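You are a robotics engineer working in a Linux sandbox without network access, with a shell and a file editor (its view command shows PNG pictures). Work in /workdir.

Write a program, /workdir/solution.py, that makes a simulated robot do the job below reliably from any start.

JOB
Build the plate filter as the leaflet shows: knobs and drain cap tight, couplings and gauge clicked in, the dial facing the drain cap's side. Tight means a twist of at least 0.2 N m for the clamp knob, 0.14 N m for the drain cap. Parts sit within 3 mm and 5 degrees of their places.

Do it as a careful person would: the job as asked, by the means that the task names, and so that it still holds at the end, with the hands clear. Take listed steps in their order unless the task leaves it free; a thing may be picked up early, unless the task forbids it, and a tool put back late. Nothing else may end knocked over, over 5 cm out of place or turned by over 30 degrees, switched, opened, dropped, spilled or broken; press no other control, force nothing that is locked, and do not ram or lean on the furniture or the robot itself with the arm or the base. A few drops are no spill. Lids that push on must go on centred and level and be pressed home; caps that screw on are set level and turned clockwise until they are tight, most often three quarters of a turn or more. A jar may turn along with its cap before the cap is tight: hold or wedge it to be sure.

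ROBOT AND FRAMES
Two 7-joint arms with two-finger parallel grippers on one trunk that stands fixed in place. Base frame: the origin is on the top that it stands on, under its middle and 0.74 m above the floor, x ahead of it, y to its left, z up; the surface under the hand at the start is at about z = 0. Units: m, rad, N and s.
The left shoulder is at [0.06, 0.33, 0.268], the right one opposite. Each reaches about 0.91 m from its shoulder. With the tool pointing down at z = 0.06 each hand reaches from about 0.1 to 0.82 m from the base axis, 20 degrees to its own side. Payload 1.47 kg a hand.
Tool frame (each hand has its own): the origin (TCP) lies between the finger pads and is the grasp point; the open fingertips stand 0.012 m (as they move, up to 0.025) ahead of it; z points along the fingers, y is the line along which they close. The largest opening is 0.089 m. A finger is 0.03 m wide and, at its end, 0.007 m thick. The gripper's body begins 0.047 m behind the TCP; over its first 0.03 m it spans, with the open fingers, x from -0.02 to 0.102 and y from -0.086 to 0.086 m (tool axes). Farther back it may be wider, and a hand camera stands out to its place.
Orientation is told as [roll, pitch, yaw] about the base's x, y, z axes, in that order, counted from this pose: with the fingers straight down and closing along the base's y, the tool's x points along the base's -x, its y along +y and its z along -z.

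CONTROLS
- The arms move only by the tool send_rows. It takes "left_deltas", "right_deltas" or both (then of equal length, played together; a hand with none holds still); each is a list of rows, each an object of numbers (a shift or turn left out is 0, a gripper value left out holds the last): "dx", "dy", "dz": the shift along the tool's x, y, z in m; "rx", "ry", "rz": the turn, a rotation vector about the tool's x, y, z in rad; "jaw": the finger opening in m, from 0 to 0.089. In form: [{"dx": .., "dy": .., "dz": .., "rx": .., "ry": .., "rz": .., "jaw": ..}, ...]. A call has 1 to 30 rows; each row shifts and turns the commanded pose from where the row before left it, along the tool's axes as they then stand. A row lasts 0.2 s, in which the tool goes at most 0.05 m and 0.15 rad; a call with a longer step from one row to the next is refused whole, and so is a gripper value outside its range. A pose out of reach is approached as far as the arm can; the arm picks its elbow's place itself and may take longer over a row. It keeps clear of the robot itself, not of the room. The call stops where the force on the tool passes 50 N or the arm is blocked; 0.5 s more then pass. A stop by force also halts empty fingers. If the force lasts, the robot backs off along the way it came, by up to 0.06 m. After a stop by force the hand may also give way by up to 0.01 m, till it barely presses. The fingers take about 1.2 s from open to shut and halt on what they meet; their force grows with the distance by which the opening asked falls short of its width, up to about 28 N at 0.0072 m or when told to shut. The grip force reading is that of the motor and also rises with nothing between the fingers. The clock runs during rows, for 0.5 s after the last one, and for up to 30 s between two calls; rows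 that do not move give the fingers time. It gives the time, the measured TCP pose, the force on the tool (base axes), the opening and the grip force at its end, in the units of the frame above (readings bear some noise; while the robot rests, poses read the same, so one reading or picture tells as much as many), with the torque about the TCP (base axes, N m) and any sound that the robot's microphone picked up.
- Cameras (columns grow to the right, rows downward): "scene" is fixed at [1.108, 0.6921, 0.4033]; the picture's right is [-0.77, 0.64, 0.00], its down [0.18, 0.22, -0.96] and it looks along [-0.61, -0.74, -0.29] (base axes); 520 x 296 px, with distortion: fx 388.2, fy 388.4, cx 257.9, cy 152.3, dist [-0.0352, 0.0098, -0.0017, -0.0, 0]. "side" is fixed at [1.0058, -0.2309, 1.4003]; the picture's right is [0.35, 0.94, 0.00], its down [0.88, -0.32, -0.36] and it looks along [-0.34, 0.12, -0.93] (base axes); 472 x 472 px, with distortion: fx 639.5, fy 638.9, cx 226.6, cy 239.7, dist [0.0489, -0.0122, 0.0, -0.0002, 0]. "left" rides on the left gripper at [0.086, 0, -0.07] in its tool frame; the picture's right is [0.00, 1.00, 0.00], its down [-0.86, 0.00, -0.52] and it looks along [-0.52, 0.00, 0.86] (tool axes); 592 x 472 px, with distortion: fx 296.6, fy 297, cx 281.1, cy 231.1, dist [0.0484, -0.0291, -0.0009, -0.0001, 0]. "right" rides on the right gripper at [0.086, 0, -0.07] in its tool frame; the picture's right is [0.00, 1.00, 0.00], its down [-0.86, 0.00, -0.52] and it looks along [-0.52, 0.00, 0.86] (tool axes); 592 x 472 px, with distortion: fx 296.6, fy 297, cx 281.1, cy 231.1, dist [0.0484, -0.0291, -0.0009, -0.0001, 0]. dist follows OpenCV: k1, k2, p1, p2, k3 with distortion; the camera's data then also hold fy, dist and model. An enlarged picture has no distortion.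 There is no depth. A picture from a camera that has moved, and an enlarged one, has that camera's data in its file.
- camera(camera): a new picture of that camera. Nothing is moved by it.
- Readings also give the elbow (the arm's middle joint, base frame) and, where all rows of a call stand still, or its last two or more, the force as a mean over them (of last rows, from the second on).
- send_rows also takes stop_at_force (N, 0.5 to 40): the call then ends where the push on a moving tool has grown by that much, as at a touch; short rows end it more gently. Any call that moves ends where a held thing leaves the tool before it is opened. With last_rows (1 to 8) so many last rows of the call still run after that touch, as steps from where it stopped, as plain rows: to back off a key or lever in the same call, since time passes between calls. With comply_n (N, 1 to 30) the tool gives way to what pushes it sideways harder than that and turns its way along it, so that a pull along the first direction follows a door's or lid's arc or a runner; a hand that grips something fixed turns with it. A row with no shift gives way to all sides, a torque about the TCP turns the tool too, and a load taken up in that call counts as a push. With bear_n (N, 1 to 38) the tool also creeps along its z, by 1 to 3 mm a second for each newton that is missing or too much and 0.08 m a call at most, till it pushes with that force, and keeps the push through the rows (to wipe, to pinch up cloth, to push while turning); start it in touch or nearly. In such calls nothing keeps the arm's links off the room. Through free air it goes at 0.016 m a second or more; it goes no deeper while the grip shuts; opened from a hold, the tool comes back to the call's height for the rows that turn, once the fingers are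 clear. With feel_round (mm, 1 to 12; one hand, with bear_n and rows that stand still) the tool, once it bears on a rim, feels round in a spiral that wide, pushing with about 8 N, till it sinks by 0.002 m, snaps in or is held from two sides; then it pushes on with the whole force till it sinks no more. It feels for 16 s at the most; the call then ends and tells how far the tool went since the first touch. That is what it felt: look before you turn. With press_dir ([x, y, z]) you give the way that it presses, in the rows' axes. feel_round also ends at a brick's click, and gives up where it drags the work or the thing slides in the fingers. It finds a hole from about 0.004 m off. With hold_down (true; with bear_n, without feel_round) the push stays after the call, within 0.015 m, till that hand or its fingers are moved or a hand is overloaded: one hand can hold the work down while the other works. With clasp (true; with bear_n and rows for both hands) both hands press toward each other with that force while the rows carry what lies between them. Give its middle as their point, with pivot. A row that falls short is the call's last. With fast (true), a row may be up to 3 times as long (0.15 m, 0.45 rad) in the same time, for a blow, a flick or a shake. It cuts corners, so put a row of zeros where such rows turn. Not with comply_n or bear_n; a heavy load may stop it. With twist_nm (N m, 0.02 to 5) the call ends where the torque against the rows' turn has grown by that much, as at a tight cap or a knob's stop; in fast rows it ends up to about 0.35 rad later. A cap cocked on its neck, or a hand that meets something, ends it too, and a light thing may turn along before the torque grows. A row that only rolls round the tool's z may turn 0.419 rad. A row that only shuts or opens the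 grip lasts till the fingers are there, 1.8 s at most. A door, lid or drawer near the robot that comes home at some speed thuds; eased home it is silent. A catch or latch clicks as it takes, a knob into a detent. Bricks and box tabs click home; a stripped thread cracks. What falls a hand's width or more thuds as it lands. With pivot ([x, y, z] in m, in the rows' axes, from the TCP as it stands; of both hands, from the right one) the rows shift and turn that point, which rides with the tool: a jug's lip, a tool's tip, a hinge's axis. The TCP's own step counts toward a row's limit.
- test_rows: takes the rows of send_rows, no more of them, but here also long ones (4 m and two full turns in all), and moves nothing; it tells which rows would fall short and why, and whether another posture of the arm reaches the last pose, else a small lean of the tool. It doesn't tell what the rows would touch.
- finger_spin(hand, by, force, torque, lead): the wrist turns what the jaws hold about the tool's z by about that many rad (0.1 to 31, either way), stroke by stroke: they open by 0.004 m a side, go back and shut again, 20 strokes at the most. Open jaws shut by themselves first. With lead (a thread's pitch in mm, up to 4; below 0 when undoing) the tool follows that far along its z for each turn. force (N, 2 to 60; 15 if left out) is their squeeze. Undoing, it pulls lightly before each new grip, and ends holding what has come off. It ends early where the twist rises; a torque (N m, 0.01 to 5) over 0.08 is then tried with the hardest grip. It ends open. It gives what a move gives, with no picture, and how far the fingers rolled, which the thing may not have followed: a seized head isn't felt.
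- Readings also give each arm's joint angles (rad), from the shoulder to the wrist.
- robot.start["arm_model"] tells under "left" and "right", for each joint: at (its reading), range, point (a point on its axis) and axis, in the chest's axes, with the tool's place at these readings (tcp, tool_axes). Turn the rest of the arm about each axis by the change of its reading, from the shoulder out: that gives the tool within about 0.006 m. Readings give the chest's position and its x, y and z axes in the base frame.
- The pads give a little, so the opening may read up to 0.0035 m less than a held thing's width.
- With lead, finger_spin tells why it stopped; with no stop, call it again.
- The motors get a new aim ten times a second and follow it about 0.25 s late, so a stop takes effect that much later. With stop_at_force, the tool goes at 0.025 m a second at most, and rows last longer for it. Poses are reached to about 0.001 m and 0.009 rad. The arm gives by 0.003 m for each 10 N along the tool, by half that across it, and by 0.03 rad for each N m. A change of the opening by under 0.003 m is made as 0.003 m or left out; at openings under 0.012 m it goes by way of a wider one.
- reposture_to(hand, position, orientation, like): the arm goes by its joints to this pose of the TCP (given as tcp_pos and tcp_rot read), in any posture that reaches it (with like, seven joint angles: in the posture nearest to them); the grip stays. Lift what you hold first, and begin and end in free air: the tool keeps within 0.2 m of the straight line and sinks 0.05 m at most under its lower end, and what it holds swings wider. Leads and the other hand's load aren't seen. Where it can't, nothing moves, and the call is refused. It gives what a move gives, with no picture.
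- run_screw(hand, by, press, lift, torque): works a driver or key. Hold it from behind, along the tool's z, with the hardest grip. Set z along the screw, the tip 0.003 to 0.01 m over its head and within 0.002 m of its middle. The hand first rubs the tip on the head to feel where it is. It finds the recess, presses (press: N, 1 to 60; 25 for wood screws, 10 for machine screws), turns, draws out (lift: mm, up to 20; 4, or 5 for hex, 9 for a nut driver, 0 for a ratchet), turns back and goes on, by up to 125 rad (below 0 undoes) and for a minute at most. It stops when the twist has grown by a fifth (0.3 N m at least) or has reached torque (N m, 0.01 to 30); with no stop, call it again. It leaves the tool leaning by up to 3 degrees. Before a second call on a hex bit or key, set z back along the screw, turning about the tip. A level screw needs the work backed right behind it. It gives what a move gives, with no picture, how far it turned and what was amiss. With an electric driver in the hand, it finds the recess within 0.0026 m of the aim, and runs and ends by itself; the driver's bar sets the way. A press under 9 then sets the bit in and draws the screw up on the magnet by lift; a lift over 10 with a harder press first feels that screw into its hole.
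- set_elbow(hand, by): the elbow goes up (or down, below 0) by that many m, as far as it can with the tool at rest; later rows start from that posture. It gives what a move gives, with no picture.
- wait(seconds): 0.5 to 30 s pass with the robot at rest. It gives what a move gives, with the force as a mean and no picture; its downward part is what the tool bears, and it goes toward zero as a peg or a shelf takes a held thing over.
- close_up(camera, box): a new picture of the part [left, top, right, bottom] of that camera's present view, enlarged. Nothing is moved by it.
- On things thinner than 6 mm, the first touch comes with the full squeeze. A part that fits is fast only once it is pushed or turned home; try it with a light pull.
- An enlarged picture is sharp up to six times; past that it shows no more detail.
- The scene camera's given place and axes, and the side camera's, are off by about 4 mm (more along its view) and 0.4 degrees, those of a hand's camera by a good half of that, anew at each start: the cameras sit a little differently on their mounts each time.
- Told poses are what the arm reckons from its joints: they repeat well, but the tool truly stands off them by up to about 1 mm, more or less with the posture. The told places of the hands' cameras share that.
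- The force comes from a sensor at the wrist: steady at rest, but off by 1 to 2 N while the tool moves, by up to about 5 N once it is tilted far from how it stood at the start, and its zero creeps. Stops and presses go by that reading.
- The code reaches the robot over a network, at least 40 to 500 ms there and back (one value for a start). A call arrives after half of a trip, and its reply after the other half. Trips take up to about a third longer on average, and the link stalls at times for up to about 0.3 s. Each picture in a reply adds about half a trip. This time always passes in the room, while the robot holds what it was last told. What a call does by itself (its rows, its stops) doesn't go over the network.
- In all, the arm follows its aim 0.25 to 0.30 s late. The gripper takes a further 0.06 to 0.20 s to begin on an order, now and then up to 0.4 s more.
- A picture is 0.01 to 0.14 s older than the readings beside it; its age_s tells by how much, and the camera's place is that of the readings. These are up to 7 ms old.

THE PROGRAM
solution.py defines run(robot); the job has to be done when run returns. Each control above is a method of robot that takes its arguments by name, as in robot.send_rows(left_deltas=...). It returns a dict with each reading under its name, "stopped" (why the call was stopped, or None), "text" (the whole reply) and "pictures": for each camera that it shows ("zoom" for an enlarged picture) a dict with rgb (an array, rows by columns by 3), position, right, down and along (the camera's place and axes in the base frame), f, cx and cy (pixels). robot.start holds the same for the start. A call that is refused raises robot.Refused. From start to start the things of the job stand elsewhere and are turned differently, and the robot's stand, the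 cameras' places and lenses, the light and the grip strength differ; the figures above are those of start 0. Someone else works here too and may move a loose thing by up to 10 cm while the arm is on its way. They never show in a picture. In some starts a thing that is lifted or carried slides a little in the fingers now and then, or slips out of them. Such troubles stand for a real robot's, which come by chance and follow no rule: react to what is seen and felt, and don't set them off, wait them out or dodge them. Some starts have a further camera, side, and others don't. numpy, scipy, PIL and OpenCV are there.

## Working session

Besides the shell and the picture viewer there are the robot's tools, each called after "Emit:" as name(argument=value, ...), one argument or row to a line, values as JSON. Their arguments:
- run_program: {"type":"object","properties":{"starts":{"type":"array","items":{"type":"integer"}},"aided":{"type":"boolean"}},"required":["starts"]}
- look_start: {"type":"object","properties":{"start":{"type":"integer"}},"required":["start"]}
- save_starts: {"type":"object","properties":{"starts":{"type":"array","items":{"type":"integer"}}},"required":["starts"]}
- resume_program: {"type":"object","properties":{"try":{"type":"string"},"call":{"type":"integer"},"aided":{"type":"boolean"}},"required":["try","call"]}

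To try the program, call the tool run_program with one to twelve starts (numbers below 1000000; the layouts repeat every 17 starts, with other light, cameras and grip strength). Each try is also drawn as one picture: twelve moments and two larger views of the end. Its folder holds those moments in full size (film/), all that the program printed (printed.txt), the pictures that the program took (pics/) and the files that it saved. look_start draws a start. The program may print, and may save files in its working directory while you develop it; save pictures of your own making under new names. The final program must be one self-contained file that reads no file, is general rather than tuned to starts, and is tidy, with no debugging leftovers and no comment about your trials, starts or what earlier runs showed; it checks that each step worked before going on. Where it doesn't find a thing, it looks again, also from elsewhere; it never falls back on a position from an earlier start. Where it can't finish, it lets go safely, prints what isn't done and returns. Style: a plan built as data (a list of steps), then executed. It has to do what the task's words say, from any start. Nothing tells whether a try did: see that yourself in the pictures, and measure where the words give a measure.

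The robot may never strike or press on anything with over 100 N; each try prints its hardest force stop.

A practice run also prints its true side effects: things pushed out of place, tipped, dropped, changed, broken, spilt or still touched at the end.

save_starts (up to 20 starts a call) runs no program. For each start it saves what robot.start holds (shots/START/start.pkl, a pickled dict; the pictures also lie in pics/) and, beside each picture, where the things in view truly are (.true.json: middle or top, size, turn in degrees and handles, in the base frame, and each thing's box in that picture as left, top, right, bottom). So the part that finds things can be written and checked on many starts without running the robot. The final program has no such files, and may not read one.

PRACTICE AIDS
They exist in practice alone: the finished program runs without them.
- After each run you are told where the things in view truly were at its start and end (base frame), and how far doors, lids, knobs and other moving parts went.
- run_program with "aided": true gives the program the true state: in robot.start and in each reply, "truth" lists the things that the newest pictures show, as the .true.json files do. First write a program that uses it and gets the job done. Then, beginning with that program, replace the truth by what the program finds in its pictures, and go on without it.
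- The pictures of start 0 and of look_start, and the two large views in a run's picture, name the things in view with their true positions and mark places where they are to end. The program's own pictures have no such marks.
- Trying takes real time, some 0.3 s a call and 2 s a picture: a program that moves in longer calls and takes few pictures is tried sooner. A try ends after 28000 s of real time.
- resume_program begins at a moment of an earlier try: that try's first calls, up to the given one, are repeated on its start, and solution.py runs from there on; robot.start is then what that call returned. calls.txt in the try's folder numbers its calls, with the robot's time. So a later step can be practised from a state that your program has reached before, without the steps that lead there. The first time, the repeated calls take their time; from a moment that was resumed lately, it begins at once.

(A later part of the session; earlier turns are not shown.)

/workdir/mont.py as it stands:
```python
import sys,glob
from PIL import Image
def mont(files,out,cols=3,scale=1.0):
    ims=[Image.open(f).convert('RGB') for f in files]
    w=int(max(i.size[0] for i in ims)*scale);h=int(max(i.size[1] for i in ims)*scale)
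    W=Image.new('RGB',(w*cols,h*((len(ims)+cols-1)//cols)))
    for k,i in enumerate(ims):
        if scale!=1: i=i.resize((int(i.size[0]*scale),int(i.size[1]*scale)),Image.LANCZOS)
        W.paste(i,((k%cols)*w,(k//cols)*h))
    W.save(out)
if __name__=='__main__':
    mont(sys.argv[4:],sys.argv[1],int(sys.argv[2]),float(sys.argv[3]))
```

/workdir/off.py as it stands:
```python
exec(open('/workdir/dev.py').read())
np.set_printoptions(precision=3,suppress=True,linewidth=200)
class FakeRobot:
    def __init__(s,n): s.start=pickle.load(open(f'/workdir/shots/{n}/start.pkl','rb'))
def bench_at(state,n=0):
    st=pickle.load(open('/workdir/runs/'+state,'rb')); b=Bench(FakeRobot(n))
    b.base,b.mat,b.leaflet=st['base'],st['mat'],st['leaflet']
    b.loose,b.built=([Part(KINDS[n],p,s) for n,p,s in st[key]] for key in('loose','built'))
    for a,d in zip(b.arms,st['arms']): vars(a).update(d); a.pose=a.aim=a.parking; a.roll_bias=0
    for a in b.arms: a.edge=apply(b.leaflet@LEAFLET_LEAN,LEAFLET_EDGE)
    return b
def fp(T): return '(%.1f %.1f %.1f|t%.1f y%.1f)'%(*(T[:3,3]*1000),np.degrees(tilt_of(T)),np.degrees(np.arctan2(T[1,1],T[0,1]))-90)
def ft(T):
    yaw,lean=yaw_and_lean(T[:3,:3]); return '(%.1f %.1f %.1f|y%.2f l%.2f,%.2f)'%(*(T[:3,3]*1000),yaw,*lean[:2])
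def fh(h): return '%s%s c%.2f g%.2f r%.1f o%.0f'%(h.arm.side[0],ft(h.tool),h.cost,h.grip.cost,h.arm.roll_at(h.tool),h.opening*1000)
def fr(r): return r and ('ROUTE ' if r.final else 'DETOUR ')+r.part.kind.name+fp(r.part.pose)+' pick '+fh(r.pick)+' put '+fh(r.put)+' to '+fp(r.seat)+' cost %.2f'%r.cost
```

```bash
cd /workdir && cat kin.py ed.py; for s in 15 16 10 14 5 13 4; do echo "== $s"; grep -n "TROUBLE\|MISSED" runs/036_start$s/dbg.txt | cut -c1-200; done
```

```text
exec(open('/workdir/off.py').read())
import re
from scipy.optimize import least_squares
class Kin:
    class Refused(Exception): pass
    def __init__(s,n):
        s.start=pickle.load(open(f'/workdir/shots/{n}/start.pkl','rb')); s.L={h:Linkage(s.start,h) for h in('left','right')}
        s.q={h:np.array(s.start[h+'_joint angles']) for h in s.L}; s.T={h:s.L[h].tool_at(s.q[h])[0] for h in s.L}; s.log=[]; s.rep=0; s.dev=0; s.calls=0; s.tag=''
        s.start.update(s.reply())
    def reply(s):
        r=dict(stopped=None,text='')
        for h in s.L:
            T=s.L[h].tool_at(s.q[h])[0]
            r.update({h+'_tcp_pos':T[:3,3],h+'_tcp_rot':Rotation.from_matrix(T[:3,:3]@DOWN).as_euler('xyz'),h+'_ft_force':np.zeros(3),h+'_ft_torque':np.zeros(3),h+'_width':0.05,h+'_joint angles':s.q[h],h+'_elbow':np.zeros(3)})
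        return r
    def note(s,h,qs):
        for q in qs: s.log.append((s.L[h].edge_gaps(q[None])[0],h,q,s.tag))
    def go(s,k):
        (key,rows),=[(a,b) for a,b in k.items() if a.endswith('deltas')]; h=key[:-7]; T=s.T[h]; P=[]
        for r in rows:
            v=[r.get(n,0) for n in ROW_NAMES]; T=T@frame(turn(v[3:]),v[:3]); P.append(T)
        return h,P
    def send_rows(s,**k):
        s.calls+=1; h,P=s.go(k); qs=s.L[h].follow(s.q[h],P+P[-1:]); s.q[h]=qs[-1]; s.T[h]=P[-1]; s.note(h,qs); return s.reply()
    def wait(s,**k): return s.reply()
    def test_rows(s,**k):
        h,P=s.go(k); L=s.L[h]; qs=np.array(L.follow(s.q[h],[p for p in P for _ in range(2)])); lo,hi=L.model['range'].T
        ok=np.all((qs>lo)&(qs<hi)) and apart(L.tool_at(qs[-1])[0],P[-1])[0]<0.003
        return dict(text='' if ok else 'fall short')
    def reposture_to(s,hand,position,orientation,like):
        L=s.L[hand]; T=frame(Rotation.from_euler('xyz',orientation).as_matrix()@DOWN,position); q=L.follow(np.array(like),[T]*8)[-1]
        qs=[s.q[hand]+(q-s.q[hand])*t for t in np.linspace(0,1,9)]; s.note(hand,qs); s.rep+=1
        if apart(T,s.T[hand])[0]<0.01: s.dev=max(s.dev,max(apart(L.tool_at(x)[0],T)[0] for x in qs))
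        else: s.far=getattr(s,'far',0)+1
        s.q[hand]=q; s.T[hand]=T; return s.reply()
def one(run):
    n=int(run.split('start')[1]); st=pickle.load(open(f'runs/{run}/step01.pkl','rb')); R=Kin(n); b=Bench(R)
    for L in R.L.values(): L.edge=apply(st['leaflet']@LEAFLET_LEAN,LEAFLET_EDGE)
    b.base=b.mat=st['base']; R.tag='survey'; out=[]
    Arm.panorama=lambda s:[]; Arm.look=lambda s,*a:type('V',(),{})()
    arm,other=b.arms
    for each in b.arms: each.move(raised(each.aim, max(0.33 - each.aim[2, 3], 0)))
    other.roam([other.parking]); arm.roam([looking_at(np.array([.53,.03,0]), overhead(0), 0.41)])
    for a in b.arms:
        try: b.calibrate(a)
        except Trouble as t: out.append(str(t))
        except AttributeError: pass
        b.scan(a)
    b.leaflet=st['leaflet']; g0=min(x[0] for x in R.log); r0=R.rep; R.log=[]
    for a in b.arms: a.edge=R.L['left'].edge
    t0=time.process_time(); inf=0
    for line in open(f'runs/{run}/dbg.txt'):
        if 'ROUTE' in line or 'DETOUR' in line:
            for m in re.finditer(r' ([lr])\((\S+) (\S+) (\S+)\|y(\S+) l(\S+),(\S+)\) c',line):
                v=list(map(float,m.groups()[1:])); T=frame(tool_axes(v[3],(v[4],v[5],0)),np.array(v[:3])*MM); a=b.arms[m[1]=='r']; R.tag=m[0]
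                u=a.unease(a.shoulder_angles(a.forearm(T)[0])).min()
                if u>0.5: out.append('%s unease %.1f gap %.0f'%(m[0],u,1000*a.edge_gaps(a.shoulder_angles(a.forearm(T)[0])).max()))
                if u>4: continue
                try: b.go(a,raised(T,.035),None,[T]); a.move(T); a.move(raised(T,.035))
                except Trouble as t: out.append(m[0]+str(t)+str(a.joints))
    w=min(R.log,key=lambda x:x[0]); Q=np.array([x[2] for x in R.log])
    return '%s survey gap %.0f rep %d | gap %.0f %s %s %s rep %d far %d dev %.0f calls %d hang %.2f q3 %.2f..%.2f cpu %.0f\n   '%(run,g0*1000,r0,w[0]*1000,w[1],w[2][:3],w[3],R.rep-r0,getattr(R,'far',0),R.dev*1000,R.calls,np.abs(np.sin(Q[:,1])*np.sin(Q[:,2])).max(),Q[:,2].min(),Q[:,2].max(),time.process_time()-t0)+'\n   '.join(dict.fromkeys(out))
if __name__=='__main__':
    from multiprocessing import Pool
    for r in Pool(6).imap(one,[os.path.basename(p) for p in sorted(glob.glob('runs/034_start*')) if os.path.isdir(p)]): print(r.rstrip())
def sub(f,a,b,c=1):
    f=f if '.' in f else __import__('glob').glob('/workdir/src/%s_*.py'%f)[0]
    s=open(f).read(); assert a in s,(f,a); open(f,'w').write(s.replace(a,b,c))
def between(f,a,b,new):
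    f=f if '.' in f else __import__('glob').glob('/workdir/src/%s_*.py'%f)[0]
    s=open(f).read(); i=s.index(a); j=s.index(b,i) if b else len(s); open(f,'w').write(s[:i]+new+s[j:])
== 15
383: 918  1344 1996 TROUBLE Astray("something is in the fingers' way")
== 16
469:1132  1526 2201 TROUBLE Trouble('the gauge would not go down into place')
== 10
109: 269   408  811 TROUBLE Trouble('the drain plate would not go down into place')
226: 549   841 1311 TROUBLE Astray("something is in the fingers' way")
== 14
111: 279   326  669 TROUBLE Trouble('the drain plate would not go down into place')
== 5
355: 871  1236 1871 TROUBLE Slipped('the blue coupling slipped out of the fingers')
== 13
77: 207   263  427 TROUBLE Slipped('the coarse pad slipped out of the fingers')
140: 375   471  717 TROUBLE Slipped('the fine pad slipped out of the fingers')
385: 942  1387 1993 TROUBLE Trouble('the fingers missed the blue coupling')
== 4
56: 157   186  340 MISSED left (330.0 470.0 370.0|y-0.600 l-0.000,-0.000) by [0.0051 0.0079] (333.6 469.4 373.6|y-0.604 l0.004,0.006) [-0.192 -0.574 -0.188  2.133 -0.106  1.578 -0.955] clock: 185.7 | 
```

```bash
cd /workdir && sed -n 76,118p runs/036_start10/dbg.txt | cut -c1-230; echo; sed -n 76,120p runs/036_start14/dbg.txt | cut -c1-230
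```

```text
 197   304  533 send3 {'stop_at_force': 3.5} r(499.5 -80.9 81.5|y1.568 l0.002,-0.000) r-1.03 q3 0.1 g52 F[ 4.1  3.2 -2.6] T0.18 w56.0 ['stopped in row 3 (right hand): FORCE']
 200   308  546 check_load 0.68 (497.6 -83.2 138.3|t2.6 y-0.8) d [-0.5 -0.6 -1.3] rot [ 3.  -0.1 -0.3]
 201   308  548 check_base 0.77 (499.6 -80.9 7.2|t0.0 y-0.1) d [-0.2 -0.2 -0.8] rot [-0.  0. -0.]
 207   315  560 settled [-0.39 -0.21 -0.23] 0.0062 q3 0.07
 208   318  567 send30 {'stop_at_force': 3.5} r(499.7 -80.1 142.1|y1.571 l-0.042,-0.002) r-1.00 q3 0.1 g54 F[ 0.4 -0.4 -1.2] T0.06 w56.0 ['stopped in row 9 (right hand): FORCE']
 210   321  575 send23 {'stop_at_force': 3.5} r(500.0 -80.1 141.0|y1.572 l-0.049,0.004) r-0.99 q3 0.1 g54 F[-1.2  0.  -1.1] T0.05 w56.0 ['stopped in row 3 (right hand): FORCE']
 212   328  596 send23 {'stop_at_force': 3.5} r(499.8 -80.4 79.2|y1.573 l-0.043,-0.002) r-0.98 q3 0.1 g52 F[0.2 0.1 0.3] T0.06 w56.0 ['stopped in row 23 (right hand): FORCE']
 214   330  603 send3 {'stop_at_force': 3.5} r(499.6 -79.9 79.0|y1.578 l-0.045,-0.007) r-0.98 q3 0.1 g52 F[ 0.9 -0.4 -0.5] T0.06 w56.0 ['stopped in row 3 (right hand): FORCE']
 216   333  611 send2 {'stop_at_force': 3.5} r(499.8 -80.2 78.5|y1.573 l-0.044,0.003) r-0.98 q3 0.1 g52 F[ 0.7  0.3 -0.7] T0.05 w56.0 ['stopped in row 2 (right hand): FORCE']
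 218   336  619 send2 {'stop_at_force': 3.5} r(500.1 -79.8 78.2|y1.573 l-0.051,-0.003) r-0.97 q3 0.1 g52 F[0.  0.2 0.2] T0.01 w56.0 ['stopped in row 2 (right hand): FORCE']
 220   338  627 send2 {'stop_at_force': 3.5} r(499.5 -80.3 78.6|y1.577 l-0.037,-0.007) r-0.98 q3 0.1 g52 F[ 0.5  0.1 -0.2] T0.05 w56.0 ['stopped in row 2 (right hand): FORCE']
 222   341  634 send2 {'stop_at_force': 3.5} r(499.7 -79.9 78.2|y1.569 l-0.046,-0.002) r-0.97 q3 0.1 g52 F[ 0.1  0.7 -0.1] T0.08 w56.0 ['stopped in row 2 (right hand): FORCE']
 224   343  642 send2 {'stop_at_force': 3.5} r(499.7 -80.3 78.5|y1.576 l-0.037,-0.000) r-0.99 q3 0.1 g52 F[ 2.4  1.5 -0.8] T0.11 w56.0 ['stopped in row 2 (right hand): FORCE']
 226   346  650 send2 {'stop_at_force': 3.5} r(499.5 -79.7 78.0|y1.573 l-0.047,-0.009) r-0.96 q3 0.1 g52 F[ 3.4  0.8 -0.9] T0.16 w56.0 ['stopped in row 2 (right hand): FORCE']
 228   349  658 send2 {'stop_at_force': 3.5} r(499.8 -80.2 78.3|y1.577 l-0.043,0.005) r-0.98 q3 0.1 g52 F[ 2.3  1.7 -0.5] T0.11 w56.0 ['stopped in row 2 (right hand): FORCE']
 230   351  666 send2 {'stop_at_force': 3.5} r(500.0 -79.9 78.2|y1.568 l-0.045,0.005) r-0.98 q3 0.1 g52 F[ 1.  -0.1  0.3] T0.06 w56.0 ['stopped in row 2 (right hand): FORCE']
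 232   354  674 send2 {'stop_at_force': 3.5} r(499.0 -79.7 78.1|y1.576 l-0.046,-0.012) r-0.97 q3 0.1 g52 F[ 2.2  1.5 -1. ] T0.11 w56.0 ['stopped in row 2 (right hand): FORCE']
 235   359  687 check_load 0.69 (497.5 -82.4 138.2|t0.8 y-1.0) d [-0.4 -0.1 -0.8] rot [ 0.8 -0.1 -0.7]
 236   359  689 check_base 0.75 (499.2 -80.9 7.0|t0.0 y-0.2) d [-0.4  0.  -1. ] rot [-0.   0.  -0.1]
 242   364  699 settled [-0.06 -0.08 -0.26] 0.0059 q3 0.10
 243   372  711 send30 {'stop_at_force': 3.5} r(500.0 -79.0 77.7|y1.581 l-0.059,-0.004) r-0.96 q3 0.1 g52 F[-0.1 -0.4 -0.1] T0.02 w56.0 ['stopped in row 30 (right hand): FORCE']
 245   375  718 send2 {'stop_at_force': 3.5} r(499.9 -79.7 77.8|y1.591 l-0.059,-0.006) r-0.96 q3 0.1 g52 F[ 0.4 -0.6 -0.3] T0.03 w56.0 ['stopped in row 2 (right hand): FORCE']
 247   377  726 send2 {'stop_at_force': 3.5} r(499.5 -80.4 77.9|y1.583 l-0.054,0.001) r-0.97 q3 0.1 g52 F[0.6 0.1 0.2] T0.06 w56.0 ['stopped in row 2 (right hand): FORCE']
 249   380  734 send2 {'stop_at_force': 3.5} r(498.8 -79.4 77.8|y1.589 l-0.066,-0.006) r-0.96 q3 0.1 g52 F[ 0.8  0.  -0.1] T0.04 w56.0 ['stopped in row 2 (right hand): FORCE']
 251   383  741 send2 {'stop_at_force': 3.5} r(499.5 -80.3 77.9|y1.580 l-0.056,0.002) r-0.96 q3 0.1 g52 F[ 2.3  1.4 -0.7] T0.11 w56.0 ['stopped in row 2 (right hand): FORCE']
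 253   385  749 send2 {'stop_at_force': 3.5} r(499.6 -80.3 77.9|y1.577 l-0.056,0.004) r-0.96 q3 0.1 g52 F[0.8 0.1 0.3] T0.06 w56.0 ['stopped in row 2 (right hand): FORCE']
 255   388  757 send2 {'stop_at_force': 3.5} r(499.2 -80.3 77.9|y1.589 l-0.054,-0.001) r-0.97 q3 0.1 g52 F[ 2.7  2.2 -1.1] T0.05 w56.0 ['stopped in row 2 (right hand): FORCE']
 257   390  764 send2 {'stop_at_force': 3.5} r(499.3 -80.0 78.0|y1.589 l-0.066,-0.001) r-0.96 q3 0.1 g52 F[ 0.   0.5 -0.4] T0.02 w56.0 ['stopped in row 2 (right hand): FORCE']
 259   393  771 send2 {'stop_at_force': 3.5} r(499.0 -80.2 78.2|y1.585 l-0.058,-0.013) r-0.96 q3 0.1 g52 F[ 2.2  1.9 -1. ] T0.11 w56.0 ['stopped in row 2 (right hand): FORCE']
 261   396  780 send2 {'stop_at_force': 3.5} r(499.2 -79.9 78.1|y1.580 l-0.056,0.002) r-0.96 q3 0.1 g52 F[ 3.2  0.9 -0.9] T0.15 w56.0 ['stopped in row 2 (right hand): FORCE']
 263   398  786 send2 {'stop_at_force': 3.5} r(499.3 -80.4 78.0|y1.585 l-0.059,0.000) r-0.96 q3 0.1 g52 F[ 2.   1.9 -0.6] T0.09 w56.0 ['stopped in row 2 (right hand): FORCE']
 265   401  794 send2 {'stop_at_force': 3.5} r(499.2 -79.9 78.0|y1.582 l-0.061,0.003) r-0.96 q3 0.1 g52 F[0.8 0.4 0.1] T0.05 w56.0 ['stopped in row 2 (right hand): FORCE']
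 267   404  801 send2 {'stop_at_force': 3.5} r(499.0 -80.2 77.9|y1.587 l-0.059,-0.004) r-0.96 q3 0.1 g52 F[ 2.5  2.2 -0.8] T0.1 w56.0 ['stopped in row 2 (right hand): FORCE']
 269   408  811 TROUBLE Trouble('the drain plate would not go down into place')
 272   415  820  send8 {'stop_at_force': 3.5} r(480.7 139.5 34.0|y1.585 l-0.054,0.001) r-0.61 q3 0.2 g34 F[-0.6 -0.7  1.2] T0.01 w56.0 
 275   419  828 ROUTE drain plate (480.7 138.9 8.3|t0.3 y-0.2) pick l(480.7 138.8 31.4|y-1.573 l0.004,0.003) c0.08 r1.0 o71 put l(499.2 -80.9 74.8|y-1.574 l-0.000,-0.000) c0.24 r0.7 o63 g0.00 cpu0.0
 287   440  846 examine drain plate 0.80 (480.7 138.8 8.3|t0.4 y-0.2) d [-0. -0. -0.] nv 2
 287   440  846 examine drain plate 0.80 (480.7 138.8 8.3|t0.4 y-0.2) d [ 0.  0. -0.] nv 2
 287   440  846 polished drain plate 0.80 (480.7 138.8 8.3|t0.4 y-0.2) cpu0.2
 287   440  846 ROUTE drain plate (480.7 138.8 8.3|t0.0 y-0.2) pick l(480.7 138.8 31.4|y1.567 l-0.000,-0.000) c0.08 r-2.0 o71 put l(499.2 -80.9 74.8|y-1.574 l-0.000,-0.000) c0.24 r0.7 o63 g0.00 cpu0.0
 292   452  855 send9 {'stop_at_force': 4.5} l(480.7 138.7 31.5|y1.566 l-0.002,0.002) r-1.89 q3 -0.2 g189 F[ 0.1 -0.2  0.3] T-0.01 w70.8 
 293   454  858 send1  l(481.1 139.0 31.7|y1.566 l0.002,-0.001) r-1.89 q3 -0.2 g190 F[-0.3  0.   0.7] T-0.03 w56.0 
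 298   464  874 check_load 0.73 (498.7 -80.0 140.6|t0.3 y-180.3) d [0.4 0.5 0.2] rot [-0.2 -0.1 -0.1]

 200   239  422 send23 {'stop_at_force': 3.5} r(500.2 -77.1 140.4|y1.573 l-0.000,0.007) r-1.07 q3 -0.1 g56 F[-2.6 -3.1  1.4] T-0.01 w56.1 ['stopped in row 2 (right hand): FORCE']
 203   242  434 send23 {'stop_at_force': 3.5} r(500.9 -77.4 140.2|y1.573 l-0.000,0.007) r-1.07 q3 -0.1 g56 F[-4.6 -5.5  2.8] T0.0 w56.1 ['stopped in row 2 (right hand): FORCE']
 206   245  445 send23 {'stop_at_force': 3.5} r(500.8 -77.4 140.2|y1.573 l0.002,0.003) r-1.07 q3 -0.1 g56 F[-2.1 -2.9  1.3] T0.03 w56.1 ['stopped in row 3 (right hand): FORCE']
 208   247  451 check_load 0.80 (502.3 -77.6 139.5|t0.6 y-0.1) d [ 1.1 -0.1  0.2] rot [ 0.3  0.1 -0.1]
 209   247  452 check_base 0.82 (500.3 -79.2 6.9|t0.0 y-0.2) d [ 0.2 -0.3 -1.1] rot [ 0.   0.  -0.1]
 216   250  463 settled [ 0.13 -0.68 -0.09] 0.0089 q3 -0.07
 217   257  477 send30 {'stop_at_force': 3.5} r(500.0 -77.8 75.9|y1.564 l-0.002,0.007) r-1.07 q3 -0.1 g53 F[0.  0.3 0.8] T0.0 w56.1 ['stopped in row 30 (right hand): FORCE']
 219   259  484 send2 {'stop_at_force': 3.5} r(500.8 -77.3 76.0|y1.573 l-0.000,0.007) r-1.07 q3 -0.1 g53 F[-0.5 -0.1  0.8] T-0.01 w56.1 ['stopped in row 2 (right hand): FORCE']
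 221   261  489 send2 {'stop_at_force': 3.5} r(500.9 -77.3 76.1|y1.573 l-0.007,0.002) r-1.06 q3 -0.1 g53 F[-0.5  0.   0.7] T0.0 w56.1 ['stopped in row 2 (right hand): FORCE']
 223   263  495 send2 {'stop_at_force': 3.5} r(500.4 -77.1 75.8|y1.573 l0.005,0.002) r-1.08 q3 -0.1 g54 F[-0.3 -1.   0.3] T-0.02 w56.1 ['stopped in row 2 (right hand): FORCE']
 225   265  500 send2 {'stop_at_force': 3.5} r(501.1 -77.7 75.9|y1.573 l-0.007,0.002) r-1.06 q3 -0.1 g53 F[-0.3  0.   0.9] T0.0 w56.1 ['stopped in row 2 (right hand): FORCE']
 227   267  505 send2 {'stop_at_force': 3.5} r(500.6 -77.4 75.8|y1.573 l-0.000,0.007) r-1.07 q3 -0.1 g53 F[ 0.1 -0.4  0.5] T0.0 w56.1 ['stopped in row 2 (right hand): FORCE']
 229   269  511 send2 {'stop_at_force': 3.5} r(500.9 -77.3 75.8|y1.573 l-0.000,0.007) r-1.07 q3 -0.1 g53 F[-0.1  0.   0.9] T-0.02 w56.1 ['stopped in row 2 (right hand): FORCE']
 231   271  517 send2 {'stop_at_force': 3.5} r(501.2 -77.8 75.9|y1.573 l-0.007,0.002) r-1.06 q3 -0.1 g53 F[-0.2  0.1  0.4] T0.0 w56.1 ['stopped in row 2 (right hand): FORCE']
 233   274  523 send2 {'stop_at_force': 3.5} r(500.5 -77.2 75.9|y1.573 l-0.007,0.002) r-1.06 q3 -0.1 g53 F[ 0.1 -0.4  0.2] T-0.01 w56.1 ['stopped in row 2 (right hand): FORCE']
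 235   276  530 send2 {'stop_at_force': 3.5} r(500.3 -77.2 75.9|y1.573 l-0.000,0.007) r-1.07 q3 -0.0 g53 F[ 0.  -1.1  0.3] T-0.01 w56.1 ['stopped in row 2 (right hand): FORCE']
 237   278  536 send2 {'stop_at_force': 3.5} r(501.0 -77.4 76.0|y1.573 l-0.000,0.007) r-1.07 q3 -0.0 g53 F[-0.7 -0.6  0.5] T0.0 w56.1 ['stopped in row 2 (right hand): FORCE']
 239   280  545 send2 {'stop_at_force': 3.5} r(501.0 -77.3 76.0|y1.573 l-0.007,0.003) r-1.06 q3 -0.0 g53 F[-2.8 -2.3  1.1] T0.03 w56.1 ['stopped in row 2 (right hand): FORCE']
 241   282  552 send2 {'stop_at_force': 3.5} r(501.0 -77.3 75.9|y1.573 l-0.000,0.007) r-1.07 q3 -0.0 g53 F[-0.3  0.   0.4] T0.0 w56.1 ['stopped in row 2 (right hand): FORCE']
 243   285  558 check_load 0.79 (500.4 -79.6 138.4|t0.4 y-0.1) d [ 1.1  0.1 -0.2] rot [0.1 0.  0.1]
 244   285  560 check_base 0.82 (500.4 -79.1 6.7|t0.0 y-0.2) d [ 0.1  0.1 -1.3] rot [0. 0. 0.]
 250   288  567 settled [-0.39 -0.32  0.58] 0.0051 q3 -0.04
 251   295  578 send30 {'stop_at_force': 3.5} r(500.2 -77.8 75.8|y1.573 l-0.005,-0.000) r-1.05 q3 -0.0 g53 F[0.  0.2 0.8] T0.0 w56.1 ['stopped in row 30 (right hand): FORCE']
 253   297  585 send2 {'stop_at_force': 3.5} r(501.2 -77.7 76.0|y1.573 l-0.000,0.007) r-1.06 q3 -0.0 g53 F[-0.6 -0.1  1. ] T-0.01 w56.1 ['stopped in row 2 (right hand): FORCE']
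 255   299  591 send2 {'stop_at_force': 3.5} r(500.7 -77.4 75.8|y1.573 l-0.005,0.007) r-1.06 q3 -0.0 g53 F[-0.2 -0.1  0.5] T0.01 w56.1 ['stopped in row 2 (right hand): FORCE']
 257   302  596 send2 {'stop_at_force': 3.5} r(500.1 -77.2 75.8|y1.573 l-0.005,0.007) r-1.05 q3 -0.0 g53 F[ 0.1 -1.1  1. ] T0.0 w56.1 ['stopped in row 2 (right hand): FORCE']
 259   304  602 send2 {'stop_at_force': 3.5} r(500.8 -77.4 75.9|y1.573 l-0.005,0.007) r-1.06 q3 -0.0 g53 F[-0.7 -0.1  0.1] T0.01 w56.1 ['stopped in row 2 (right hand): FORCE']
 261   305  608 send2 {'stop_at_force': 3.5} r(501.1 -77.5 75.8|y1.573 l-0.002,0.003) r-1.06 q3 -0.0 g53 F[-2.8 -2.3  1. ] T0.02 w56.1 ['stopped in row 2 (right hand): FORCE']
 263   307  614 send2 {'stop_at_force': 3.5} r(501.1 -77.5 75.9|y1.573 l-0.002,0.004) r-1.06 q3 -0.0 g53 F[-0.8 -0.6  0.1] T0.0 w56.1 ['stopped in row 2 (right hand): FORCE']
 265   309  620 send2 {'stop_at_force': 3.5} r(501.3 -77.4 75.9|y1.573 l-0.005,0.014) r-1.06 q3 -0.0 g53 F[-3.2 -2.5  1.8] T0.02 w56.1 ['stopped in row 2 (right hand): FORCE']
 268   313  630 send2 {'stop_at_force': 3.5} r(500.9 -77.4 75.9|y1.573 l-0.001,-0.003) r-1.05 q3 -0.0 g53 F[-0.8 -0.8  0.5] T-0.02 w56.1 ['stopped in row 2 (right hand): FORCE']
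 270   314  636 send2 {'stop_at_force': 3.5} r(500.6 -77.2 75.9|y1.573 l-0.004,0.009) r-1.06 q3 -0.0 g53 F[-0.2 -3.2  1.7] T0.01 w56.1 ['stopped in row 2 (right hand): FORCE']
 273   318  645 send2 {'stop_at_force': 3.5} r(501.0 -77.4 75.9|y1.573 l0.001,0.005) r-1.06 q3 -0.0 g53 F[-0.6 -1.1  0.6] T-0.02 w56.1 ['stopped in row 2 (right hand): FORCE']
 276   321  655 send2 {'stop_at_force': 3.5} r(501.1 -77.3 76.1|y1.573 l-0.007,0.002) r-1.05 q3 -0.0 g53 F[-1.9 -2.3  0.4] T0.01 w56.1 ['stopped in row 2 (right hand): FORCE']
 278   323  661 send2 {'stop_at_force': 3.5} r(501.2 -77.1 76.5|y1.573 l-0.000,0.009) r-1.06 q3 -0.0 g53 F[-0.5 -0.9 -0.3] T0.0 w56.1 ['stopped in row 2 (right hand): FORCE']
 279   326  669 TROUBLE Trouble('the drain plate would not go down into place')
 283   337  686  send9 {'stop_at_force': 3.5} r(659.8 -28.4 31.9|y-1.563 l0.009,-0.007) r1.85 q3 -0.4 g23 F[-0.4 -0.2  1.1] T0.01 w56.1 ['stopped in row 9 (right hand): FORCE']
 285   340  689 ROUTE drain plate (636.4 -412.6 13.8|t2.3 y0.3) pick r(635.8 -413.2 36.8|y1.576 l0.030,-0.025) c0.10 r-1.6 o71 put r(500.4 -79.1 74.8|y1.567 l-0.000,-0.000) c0.22 r-1.2 o63 g0.00 cpu0.0
 292   348  700 examine drain plate 0.53 (636.3 -414.5 16.4|t1.3 y-0.6) d [-0.1 -1.9  2.6] nv 2
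 292   348  700 examine drain plate 0.53 (636.3 -414.5 16.4|t1.3 y-0.6) d [-0.1 -0.2  0. ] nv 2
 292   348  700 polished drain plate 0.53 (636.3 -414.5 16.4|t1.3 y-0.6) cpu0.1
 292   348  700 ROUTE drain plate (636.3 -414.5 16.4|t0.0 y-0.6) pick r(636.3 -414.5 39.5|y1.561 l-0.000,-0.000) c0.10 r-1.7 o71 put r(500.4 -79.1 74.8|y1.567 l-0.000,-0.000) c0.22 r-0.9 o63 g0.00 cpu0.0
 294   352  703 send9 {'stop_at_force': 4.5} r(636.6 -414.5 40.2|y1.561 l-0.003,0.001) r-1.70 q3 0.0 g33 F[0.2 0.2 0.3] T0.01 w71.3 
 295   354  708 send1  r(636.7 -414.5 40.4|y1.561 l-0.003,0.001) r-1.70 q3 0.0 g33 F[0.2 0.1 0.3] T0.0 w56.1 
 299   360  716 check_load 0.77 (500.2 -78.7 139.0|t0.4 y1.1) d [ 0.2  0.1 -0.7] rot [0.4 0.  1.3]
```

```bash
cd /workdir && sed -n 36,75p runs/036_start10/dbg.txt | cut -c1-200 | sed 's/{.stop_at_force.: //; s/stopped in row//'; echo; sed -n 62,76p runs/036_start14/dbg.txt | cut -c1-200| sed 's/{.stop_at_force.: //; s/stopped in row//'; sed -n 119,128p runs/036_start10/dbg.txt | cut -c1-200;  sed -n 121,128p runs/036_start14/dbg.txt | cut -c1-200
```

```text
 108   171  279 send30 3.5} r(499.7 -81.8 74.8|y1.568 l-0.005,0.001) r-1.12 q3 -0.2 g53 F[ 0.7  0.2 -0.4] T-0.04 w56.0 
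 109   173  285 send5 3.5} r(499.8 -81.9 62.6|y1.570 l-0.006,0.002) r-1.12 q3 -0.2 g52 F[ 0.3 -0.3  0.3] T-0.01 w56.0 [' 5 (right hand): FORCE']
 113   178  292 sight feed plate 0.75 (499.4 -81.0 38.3|t0.7 y0.1) d [-0.4 -0.2  0.1] nv 1
 113   178  292 === STEP 2 layer 1: coarse pad in its plate
 113   178  292 ROUTE coarse pad (565.5 70.5 14.4|t1.3 y-0.8) pick l(565.6 70.0 39.4|y-0.362 l0.022,0.004) c0.10 r-0.2 o61 put l(499.9 -80.9 73.3|y-1.572 l-0.000,-0.000) c0.53 r0.7 o53 g0.00 cpu0.1
 118   186  299 REPOSTURE swivel_for l [-0.02, -0.61, -0.31, 2.15, -0.18, 1.58, -0.87] off like 0.00 
 125   197  310 examine coarse pad 0.85 (565.1 69.9 16.7|t0.4 y1.2) d [-0.5 -0.6  2.2] nv 2
 125   197  310 examine coarse pad 0.85 (565.1 69.9 16.7|t0.4 y3.5) d [ 0.  -0.1  0.1] nv 2
 125   197  311 polished coarse pad 0.85 (565.1 69.9 16.7|t0.4 y3.5) cpu0.1
 125   197  311 ROUTE coarse pad (565.1 69.9 16.0|t0.0 y3.5) pick l(565.1 69.9 41.0|y0.000 l0.000,0.000) c0.10 r-0.5 o61 put l(499.9 -80.9 73.3|y-1.572 l-0.000,-0.000) c0.53 r0.8 o53 g0.00 cpu0.0
 127   203  315 send9 4.5} l(565.3 70.5 40.2|y0.004 l-0.001,-0.002) r-0.48 q3 0.0 g169 F[-0.1 -0.2  0.1] T0.0 w60.9 
 128   204  318 send1  l(564.6 69.5 40.4|y0.004 l-0.001,-0.004) r-0.48 q3 0.0 g169 F[-0.2  0.1  0.3] T0.0 w46.1 
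 132   211  328 check_load 0.71 (499.8 -80.8 67.9|t0.4 y-89.9) d [-0.1  0.8  0. ] rot [ 0.2 -0.1 -0. ]
 133   211  329 check_base 0.72 (499.9 -79.8 7.1|t0.0 y0.1) d [ 0.   1.1 -0.9] rot [-0.  -0.   0.1]
 139   217  337 settled [ 0.69 -0.53 -0.65] 0.0023 q3 0.30
 140   220  342 send8 3.5} l(500.8 -80.0 72.6|y-1.575 l-0.009,0.003) r0.69 q3 0.3 g164 F[-0.2 -0.3  0.9] T0.0 w45.5 [' 8 (left hand): FORCE']
 144   225  348 sight coarse pad 0.84 (500.7 -80.2 47.3|t0.3 y-87.0) d [ 0.1 -0.2 -0.7] nv 1
 144   225  348 === STEP 3 layer 2: drain plate on the rods
 144   225  348 ROUTE drain plate (635.2 -270.2 14.5|t1.9 y0.2) pick r(634.5 -270.6 37.5|y1.574 l0.014,-0.030) c0.10 r-1.4 o71 put r(499.9 -79.8 74.8|y1.572 l-0.000,-0.000) c0.22 r-0.9 o63 g0.00 cpu0.
 154   240  364 examine drain plate 0.75 (635.0 -270.6 15.6|t0.3 y-0.1) d [-0.1 -0.3  1.1] nv 2
 154   240  365 examine drain plate 0.75 (635.0 -270.6 15.6|t0.3 y-0.1) d [-0. -0. -0.] nv 2
 154   240  365 polished drain plate 0.75 (635.0 -270.6 15.6|t0.3 y-0.1) cpu0.1
 154   240  365 ROUTE drain plate (635.0 -270.6 15.6|t0.0 y-0.1) pick r(635.0 -270.6 38.7|y1.569 l-0.000,-0.000) c0.10 r-1.5 o71 put r(499.9 -79.8 74.8|y1.572 l-0.000,-0.000) c0.22 r-0.9 o63 g0.00 cpu
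 159   250  375 send9 4.5} r(634.1 -270.0 38.5|y1.571 l0.007,-0.000) r-1.51 q3 -0.1 g40 F[ 0.1 -0.1 -0.6] T0.01 w70.8 
 160   252  381 send1  r(634.2 -270.2 38.9|y1.571 l0.007,-0.001) r-1.51 q3 -0.1 g40 F[ 0.2 -0.4 -0.2] T0.0 w56.0 
 164   257  393 check_load 0.70 (498.7 -80.4 141.4|t0.1 y-0.1) d [-0.4  0.1 -0.3] rot [0. 0. 0.]
 165   257  395 check_base 0.78 (499.7 -80.7 7.1|t0.0 y-0.1) d [-0.2 -0.9 -0.9] rot [-0.   0.  -0.2]
 171   263  408 settled [ 0.42  0.41 -0.1 ] 0.0018 q3 0.10
 172   271  425 send30 3.5} r(500.5 -80.1 77.7|y1.573 l0.002,-0.005) r-1.04 q3 0.0 g52 F[-0.4 -0.3  0.5] T0.03 w56.0 [' 30 (right hand): FORCE']
 174   273  435 send2 3.5} r(499.9 -80.7 77.5|y1.573 l0.007,0.000) r-1.05 q3 0.0 g52 F[0.  0.1 0.1] T0.0 w56.0 [' 2 (right hand): FORCE']
 176   276  444 send2 3.5} r(499.9 -80.7 77.5|y1.571 l0.007,-0.004) r-1.04 q3 0.0 g52 F[0.6 0.2 0.1] T0.06 w56.0 [' 2 (right hand): FORCE']
 178   278  454 send2 3.5} r(499.8 -80.6 77.6|y1.571 l0.009,-0.003) r-1.04 q3 0.0 g52 F[0.7 0.1 0.1] T0.05 w56.0 [' 2 (right hand): FORCE']
 180   281  464 send2 3.5} r(499.8 -81.0 77.7|y1.573 l0.007,-0.007) r-1.04 q3 0.0 g52 F[ 2.   1.8 -0.4] T0.09 w56.0 [' 2 (right hand): FORCE']
 182   284  472 send2 3.5} r(500.0 -80.9 77.6|y1.569 l0.002,-0.004) r-1.04 q3 0.0 g52 F[ 2.4  1.9 -0.6] T0.16 w56.0 [' 2 (right hand): FORCE']
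 184   286  481 send2 3.5} r(499.8 -81.1 77.9|y1.573 l0.012,-0.003) r-1.05 q3 0.1 g52 F[ 2.7  2.  -1. ] T0.12 w56.0 [' 2 (right hand): FORCE']
 186   289  489 send2 3.5} r(499.9 -80.8 77.6|y1.573 l0.007,-0.004) r-1.04 q3 0.1 g52 F[ 2.1  2.1 -0.1] T0.09 w56.0 [' 2 (right hand): FORCE']
 189   293  501 send2 3.5} r(499.8 -80.8 77.8|y1.573 l0.008,-0.007) r-1.04 q3 0.1 g52 F[ 3.3  2.7 -2.4] T0.16 w56.0 [' 2 (right hand): FORCE']
 191   296  508 send2 3.5} r(499.7 -80.5 78.1|y1.564 l0.005,-0.003) r-1.03 q3 0.1 g52 F[ 4.4  1.7 -2.2] T0.2 w56.0 [' 2 (right hand): FORCE']
 193   298  516 send2 3.5} r(499.9 -81.1 79.2|y1.571 l0.014,-0.000) r-1.05 q3 0.1 g52 F[ 3.9  2.7 -2.2] T0.16 w56.0 [' 2 (right hand): FORCE']
 195   301  524 send3 3.5} r(499.5 -80.8 79.3|y1.568 l0.004,-0.005) r-1.03 q3 0.1 g52 F[ 3.   2.6 -1.8] T0.15 w56.0 [' 3 (right hand): FORCE']

 166   206  324 send1  r(635.8 -268.5 38.9|y1.570 l0.003,0.002) r-1.60 q3 -0.2 g41 F[-0.4  0.2  0.2] T0.01 w56.1 
 170   211  332 check_load 0.78 (500.5 -80.9 141.1|t0.3 y-0.2) d [-0.  -0.7 -0.8] rot [ 0.3 -0.   0. ]
 171   211  333 check_base 0.81 (500.1 -78.9 6.8|t0.0 y-0.2) d [-0.3  0.6 -1.2] rot [0. 0. 0.]
 177   214  339 settled [ 0.02 -0.   -0.23] 0.0057 q3 -0.10
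 178   216  342 send30 3.5} r(500.1 -77.3 154.2|y1.571 l-0.002,-0.003) r-1.06 q3 -0.1 g56 F[-0.2 -0.4 -0.1] T0.01 w56.1 [' 5 (right hand): FORCE']
 180   218  346 send28 3.5} r(500.8 -77.0 154.8|y1.571 l-0.002,0.010) r-1.07 q3 -0.1 g56 F[-0.6 -0.6  0.1] T0.01 w56.1 [' 3 (right hand): FORCE']
 182   221  352 send28 3.5} r(500.3 -77.6 139.9|y1.571 l0.004,0.003) r-1.07 q3 -0.1 g56 F[ 0.  -0.9  0.4] T0.02 w56.1 [' 8 (right hand): FORCE']
 184   223  358 send23 3.5} r(500.3 -77.3 140.3|y1.571 l0.004,0.003) r-1.07 q3 -0.1 g56 F[-0.3 -1.2  0.2] T0.01 w56.1 [' 2 (right hand): FORCE']
 186   225  365 send23 3.5} r(500.8 -77.4 140.2|y1.573 l-0.002,0.010) r-1.07 q3 -0.1 g56 F[-0.5 -0.7  0.1] T0.02 w56.1 [' 3 (right hand): FORCE']
 188   227  372 send23 3.5} r(500.5 -77.3 140.3|y1.573 l-0.004,-0.000) r-1.07 q3 -0.1 g56 F[-1.6 -2.1  0.9] T0.06 w56.1 [' 2 (right hand): FORCE']
 190   229  380 send23 3.5} r(500.8 -77.4 140.3|y1.573 l-0.002,0.007) r-1.07 q3 -0.1 g56 F[-0.2 -0.8  0. ] T0.0 w56.1 [' 3 (right hand): FORCE']
 192   231  388 send23 3.5} r(500.9 -77.4 140.2|y1.573 l-0.002,0.007) r-1.07 q3 -0.1 g56 F[-3.  -2.7  1.2] T0.0 w56.1 [' 2 (right hand): FORCE']
 195   234  400 send23 3.5} r(500.1 -77.2 140.5|y1.573 l0.002,0.002) r-1.07 q3 -0.1 g56 F[-0.2 -1.8  0.8] T0.01 w56.1 [' 3 (right hand): FORCE']
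 197   236  408 send23 3.5} r(500.0 -77.1 140.3|y1.573 l-0.000,0.003) r-1.07 q3 -0.1 g56 F[-0.8 -3.5  1.1] T0.02 w56.1 [' 2 (right hand): FORCE']
 200   239  422 send23 3.5} r(500.2 -77.1 140.4|y1.573 l-0.000,0.007) r-1.07 q3 -0.1 g56 F[-2.6 -3.1  1.4] T-0.01 w56.1 [' 2 (right hand): FORCE']
 299   464  876 check_base 0.81 (499.9 -79.9 7.5|t0.0 y-0.0) d [ 0.7  1.  -0.5] rot [0.  0.  0.1]
 305   469  888 settled [ 1.17  0.17 -0.39] 0.0011 q3 0.12
 306   472  892 send30 {'stop_at_force': 3.5} l(500.7 -81.4 153.7|y-1.571 l0.002,0.002) r0.78 q3 0.1 g176 F[-0.5 -0.2 -0.4] T0.02 w56.0 ['stopped in row 5 (left hand): FORCE']
 308   476  900 send27 {'stop_at_force': 3.5} l(500.2 -80.6 139.9|y-1.573 l0.000,0.002) r0.78 q3 0.1 g175 F[-1.2 -0.8  0.9] T-0.06 w56.0 ['stopped in row 7 (left hand): FORCE']
 310   482  919 send23 {'stop_at_force': 3.5} l(499.2 -80.5 75.6|y-1.573 l0.002,0.002) r0.77 q3 0.1 g167 F[ 0.1 -0.2  0.5] T-0.01 w56.0 ['stopped in row 23 (left hand): FORCE']
 314   487  925 sight drain plate 0.72 (499.2 -79.4 52.5|t0.4 y-180.0) d [0.1 0.5 0.2] nv 1
 314   487  925 === STEP 4 layer 2: coarse pad in its plate
 314   487  925 ROUTE coarse pad (645.5 230.3 15.6|t1.9 y-2.7) pick l(644.8 230.0 40.6|y-1.096 l0.011,-0.031) c0.10 r0.8 o61 put l(499.9 -79.9 87.3|y-1.310 l-0.000,-0.000) c0.36 r0.5 o53 g0.00 cpu0.0
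 321   495  935 examine coarse pad 0.82 (644.8 230.1 16.3|t0.2 y-3.1) d [-0.6 -0.2  0.7] nv 2
 321   495  935 examine coarse pad 0.84 (644.8 230.0 16.4|t0.4 y3.1) d [-0.  -0.1  0.1] nv 2
 300   360  717 check_base 0.83 (500.3 -79.2 7.1|t0.0 y-0.2) d [-0.2 -0.1 -0.9] rot [ 0.  0. -0.]
 306   363  724 settled [-0.34 -0.32  0.74] 0.0086 q3 0.27
 307   368  734 send30 {'stop_at_force': 3.5} r(500.0 -79.8 112.4|y1.547 l-0.009,0.009) r-0.95 q3 0.3 g54 F[ 1.4  0.6 -0.2] T0.03 w56.1 ['stopped in row 20 (right hand): FORCE']
 309   372  742 send13 {'stop_at_force': 3.5} r(500.2 -79.3 77.1|y1.547 l-0.004,0.003) r-0.94 q3 0.3 g52 F[-0.2 -0.1  1.2] T0.0 w56.1 ['stopped in row 13 (right hand): FORCE']
 313   376  749 sight drain plate 0.76 (500.6 -78.8 52.2|t0.7 y-0.2) d [0.9 0.6 0.1] nv 1
 313   376  749 === STEP 4 layer 2: coarse pad in its plate
 313   376  749 ROUTE coarse pad (644.1 229.0 15.0|t2.1 y-5.5) pick l(643.4 228.4 40.0|y-0.830 l0.025,-0.027) c0.10 r0.5 o61 put l(500.3 -79.2 87.3|y-1.574 l-0.000,-0.000) c0.37 r0.7 o53 g0.00 cpu0.0
 318   384  755 REPOSTURE swivel_for l [-0.2, -0.59, -0.18, 2.15, -0.11, 1.57, -0.96] off like 0.00 
```

```bash
cd /workdir && cat > /tmp/tab.py <<'E'
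import re,glob,sys,numpy as np
rows=[]
for run in sorted(glob.glob('/workdir/runs/%s_start*'%sys.argv[1])):
    out=[];step=-1
    for l in open(run+'/dbg.txt'):
        if '=== STEP' in l: step=int(l.split('STEP')[1].split()[0]); stops=[]; dz=[]
        if not 1<=step<=11: continue
        m=re.search(r' ([lr])\((\S+) (\S+) (\S+)\|',l)
        if 'send1 ' in l and '{' not in l and m: pick=float(m[4]); stops=[]; arm=m[1]
        if "3.5}" in l and m: stops.append(float(m[4]))
        if 'polished' in l: foot=float(re.search(r'\(\S+ \S+ (\S+)\|',l)[1])
        if 'check_load' in l or 'check_base' in l: dz.append(float(re.search(r'd \[(.*?)\]',l)[1].split()[2]))
        if ' sight ' in l and stops:
            z=float(re.search(r'\(\S+ \S+ (\S+)\|',l)[1]); seat=38+14*((step-1)//2)+8*(step%2==0)
            out.append('%s%s n%d %+.1f/%+.1f'%(arm,'P' if step%2 else 'd',len(stops),stops[-1]-pick-(seat-(15 if step%2 else 16)),z-seat)); stops=[]
    print(run[-7:].ljust(8),' '.join(out))
E
python /tmp/tab.py 036
```

```text
_start0  rP n2 +2.4/+0.4 rd n1 +1.7/+1.2 rP n1 +0.2/+0.5 ld n1 +1.2/+0.7 rP n1 -0.1/+0.3 ld n1 +1.5/+1.1 rP n1 -0.5/+0.1 ld n1 +1.1/+0.5 rP n1 -0.8/-0.2 ld n1 +0.3/-0.4 rP n1 -1.1/-1.8
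start10  rP n2 +0.1/+0.3 ld n1 +2.2/+1.3 lP n3 +6.9/+0.5 ld n1 +2.1/+2.8 rP n2 -0.4/-0.1 ld n1 +2.1/+1.9 rP n1 -0.7/+0.0 ld n1 +1.2/+1.0 rP n1 -0.9/-0.3 ld n1 +1.2/+1.0 rP n1 +2.3/-1.6
start11  rP n2 -0.1/+0.0 ld n1 +1.4/+0.8 rP n1 +0.2/-0.1 ld n1 +0.4/+0.0 rP n1 -0.6/-0.4 ld n1 +1.5/+1.0 rP n1 -0.2/-0.5 ld n1 +0.4/+0.0 rP n1 -1.1/-0.6 ld n1 +0.3/-0.1 lP n1 +2.5/-1.9
start12  rP n2 +0.0/+0.9 ld n1 +1.1/+0.8 rP n1 -0.2/+0.5
start13  rP n2 +0.1/+0.4 ld n1 +2.1/+1.8 rP n1 -0.0/+0.9 ld n1 +4.3/+0.8 rP n2 -0.1/+0.3 ld n1 +1.7/+1.7 rP n1 -1.4/-0.3 ld n1 +9.2/+1.2 rP n1 -0.7/-0.4 ld n1 +1.0/+0.9 rP n1 +1.1/-1.5
start14  rP n2 +0.4/+0.4 rd n1 +3.0/+2.8 rP n2 -0.3/+0.2 ld n1 +1.6/+1.2 rP n1 -0.4/+0.0 ld n1 +1.5/+1.2 rP n1 +6.4/-0.1 ld n1 +1.4/+0.4 rP n1 -0.4/-0.3 ld n1 +1.2/+1.3 lP n1 +1.8/-1.5
start15  rP n2 +0.0/+0.6 ld n1 +2.6/+3.0 rP n1 -0.2/+0.6 ld n1 +3.2/+2.9 rP n1 -0.3/+0.4 ld n1 +2.3/+2.0 rP n1 -0.8/+0.3 ld n1 +1.6/+1.8 rP n1 -1.0/-0.2 ld n1 +1.7/+1.8 lP n3 -0.9/-0.5
start16  rP n2 +0.2/+1.4 ld n1 +2.0/+1.4 rP n1 -0.2/+0.9 ld n1 +2.2/+2.5 rP n1 -0.3/+1.4 ld n1 +1.6/+0.9 rP n1 -0.5/+0.7 ld n1 +1.6/+0.5 rP n1 -1.1/+0.8 ld n1 +1.2/+0.7 lP n1 +2.7/-1.7
_start4  rP n2 +0.0/+0.2 ld n1 +1.6/+1.3 rP n1 +0.0/+0.2 ld n1 +1.2/+1.9 rP n2 -0.5/-0.3 ld n1 +0.4/-0.2 rP n2 -0.5/+0.0 ld n1 +1.5/+2.0 rP n1 -0.8/-0.2 ld n1 -0.1/-0.5 rP n1 -0.8/-2.1
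_start5  rP n2 -0.1/+1.0 ld n1 +1.6/+1.2 rP n1 -0.1/+0.5 ld n1 +1.2/+0.9 rP n1 -0.3/+0.4 ld n1 +2.3/+1.6 rP n1 -0.7/+0.4 ld n1 +1.4/+1.0 rP n1 -0.7/+0.1 ld n1 +1.4/+0.7 rP n1 -1.3/-1.3
_start7  rP n2 -0.1/+0.4 ld n1 +1.5/+1.3 rP n1 -0.0/-0.2 ld n1 +2.6/+2.1 rP n1 -0.3/+0.3 ld n1 +1.3/+1.2 rP n1 -0.4/-0.4 ld n1 +1.2/+0.9 rP n1 -0.8/-0.2 ld n1 +1.1/+0.5 lP n1 +2.6/-1.2
_start8  rP n2 +1.0/+0.9 ld n1 +1.5/+2.0 rP n1 -0.2/+0.8 ld n1 +1.7/+1.5 rP n2 -0.6/+0.8 ld n1 +1.5/+1.5 rP n1 -0.6/+0.4 ld n1 +1.1/+1.4 rP n1 -0.9/+0.1 ld n1 +0.3/+0.5 lP n1 +0.5/-0.6
```

```bash
cd /workdir && ls runs/036_start10/fits | sed -n 10,40p | tr '\n' ' '; cd runs/036_start10/fits; python /workdir/mont.py /workdir/v/a.png 3 0.9 0144* 0165* 0201* 0236* 0299* 0314*
```

```text
0144_sightcoarse_pad_84.jpg 0154_examinedrain_plate_75.jpg 0164_check_load_70.jpg 0165_check_base_78.jpg 0200_check_load_68.jpg 0201_check_base_77.jpg 0235_check_load_69.jpg 0236_check_base_75.jpg 0287_examinedrain_plate_80.jpg 0298_check_load_73.jpg 0299_check_base_81.jpg 0314_sightdrain_plate_72.jpg 0321_examinecoarse_pad_82.jpg 0321_examinecoarse_pad_84.jpg 0329_check_load_76.jpg 0330_check_base_78.jpg 0341_sightcoarse_pad_70.jpg 0348_sightcoarse_pad_75.jpg 0358_examinefeed_plate_77.jpg 0366_check_load_74.jpg 0367_check_base_77.jpg 0380_sightfeed_plate_76.jpg 0390_examinefine_pad_94.jpg 0397_check_load_74.jpg 0398_check_base_77.jpg 0410_sightfine_pad_95.jpg 0419_examinedrain_plate_77.jpg 0426_check_load_70.jpg 0427_check_base_74.jpg 0440_sightdrain_plate_71.jpg 0452_examinefine_pad_85.jpg 
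```

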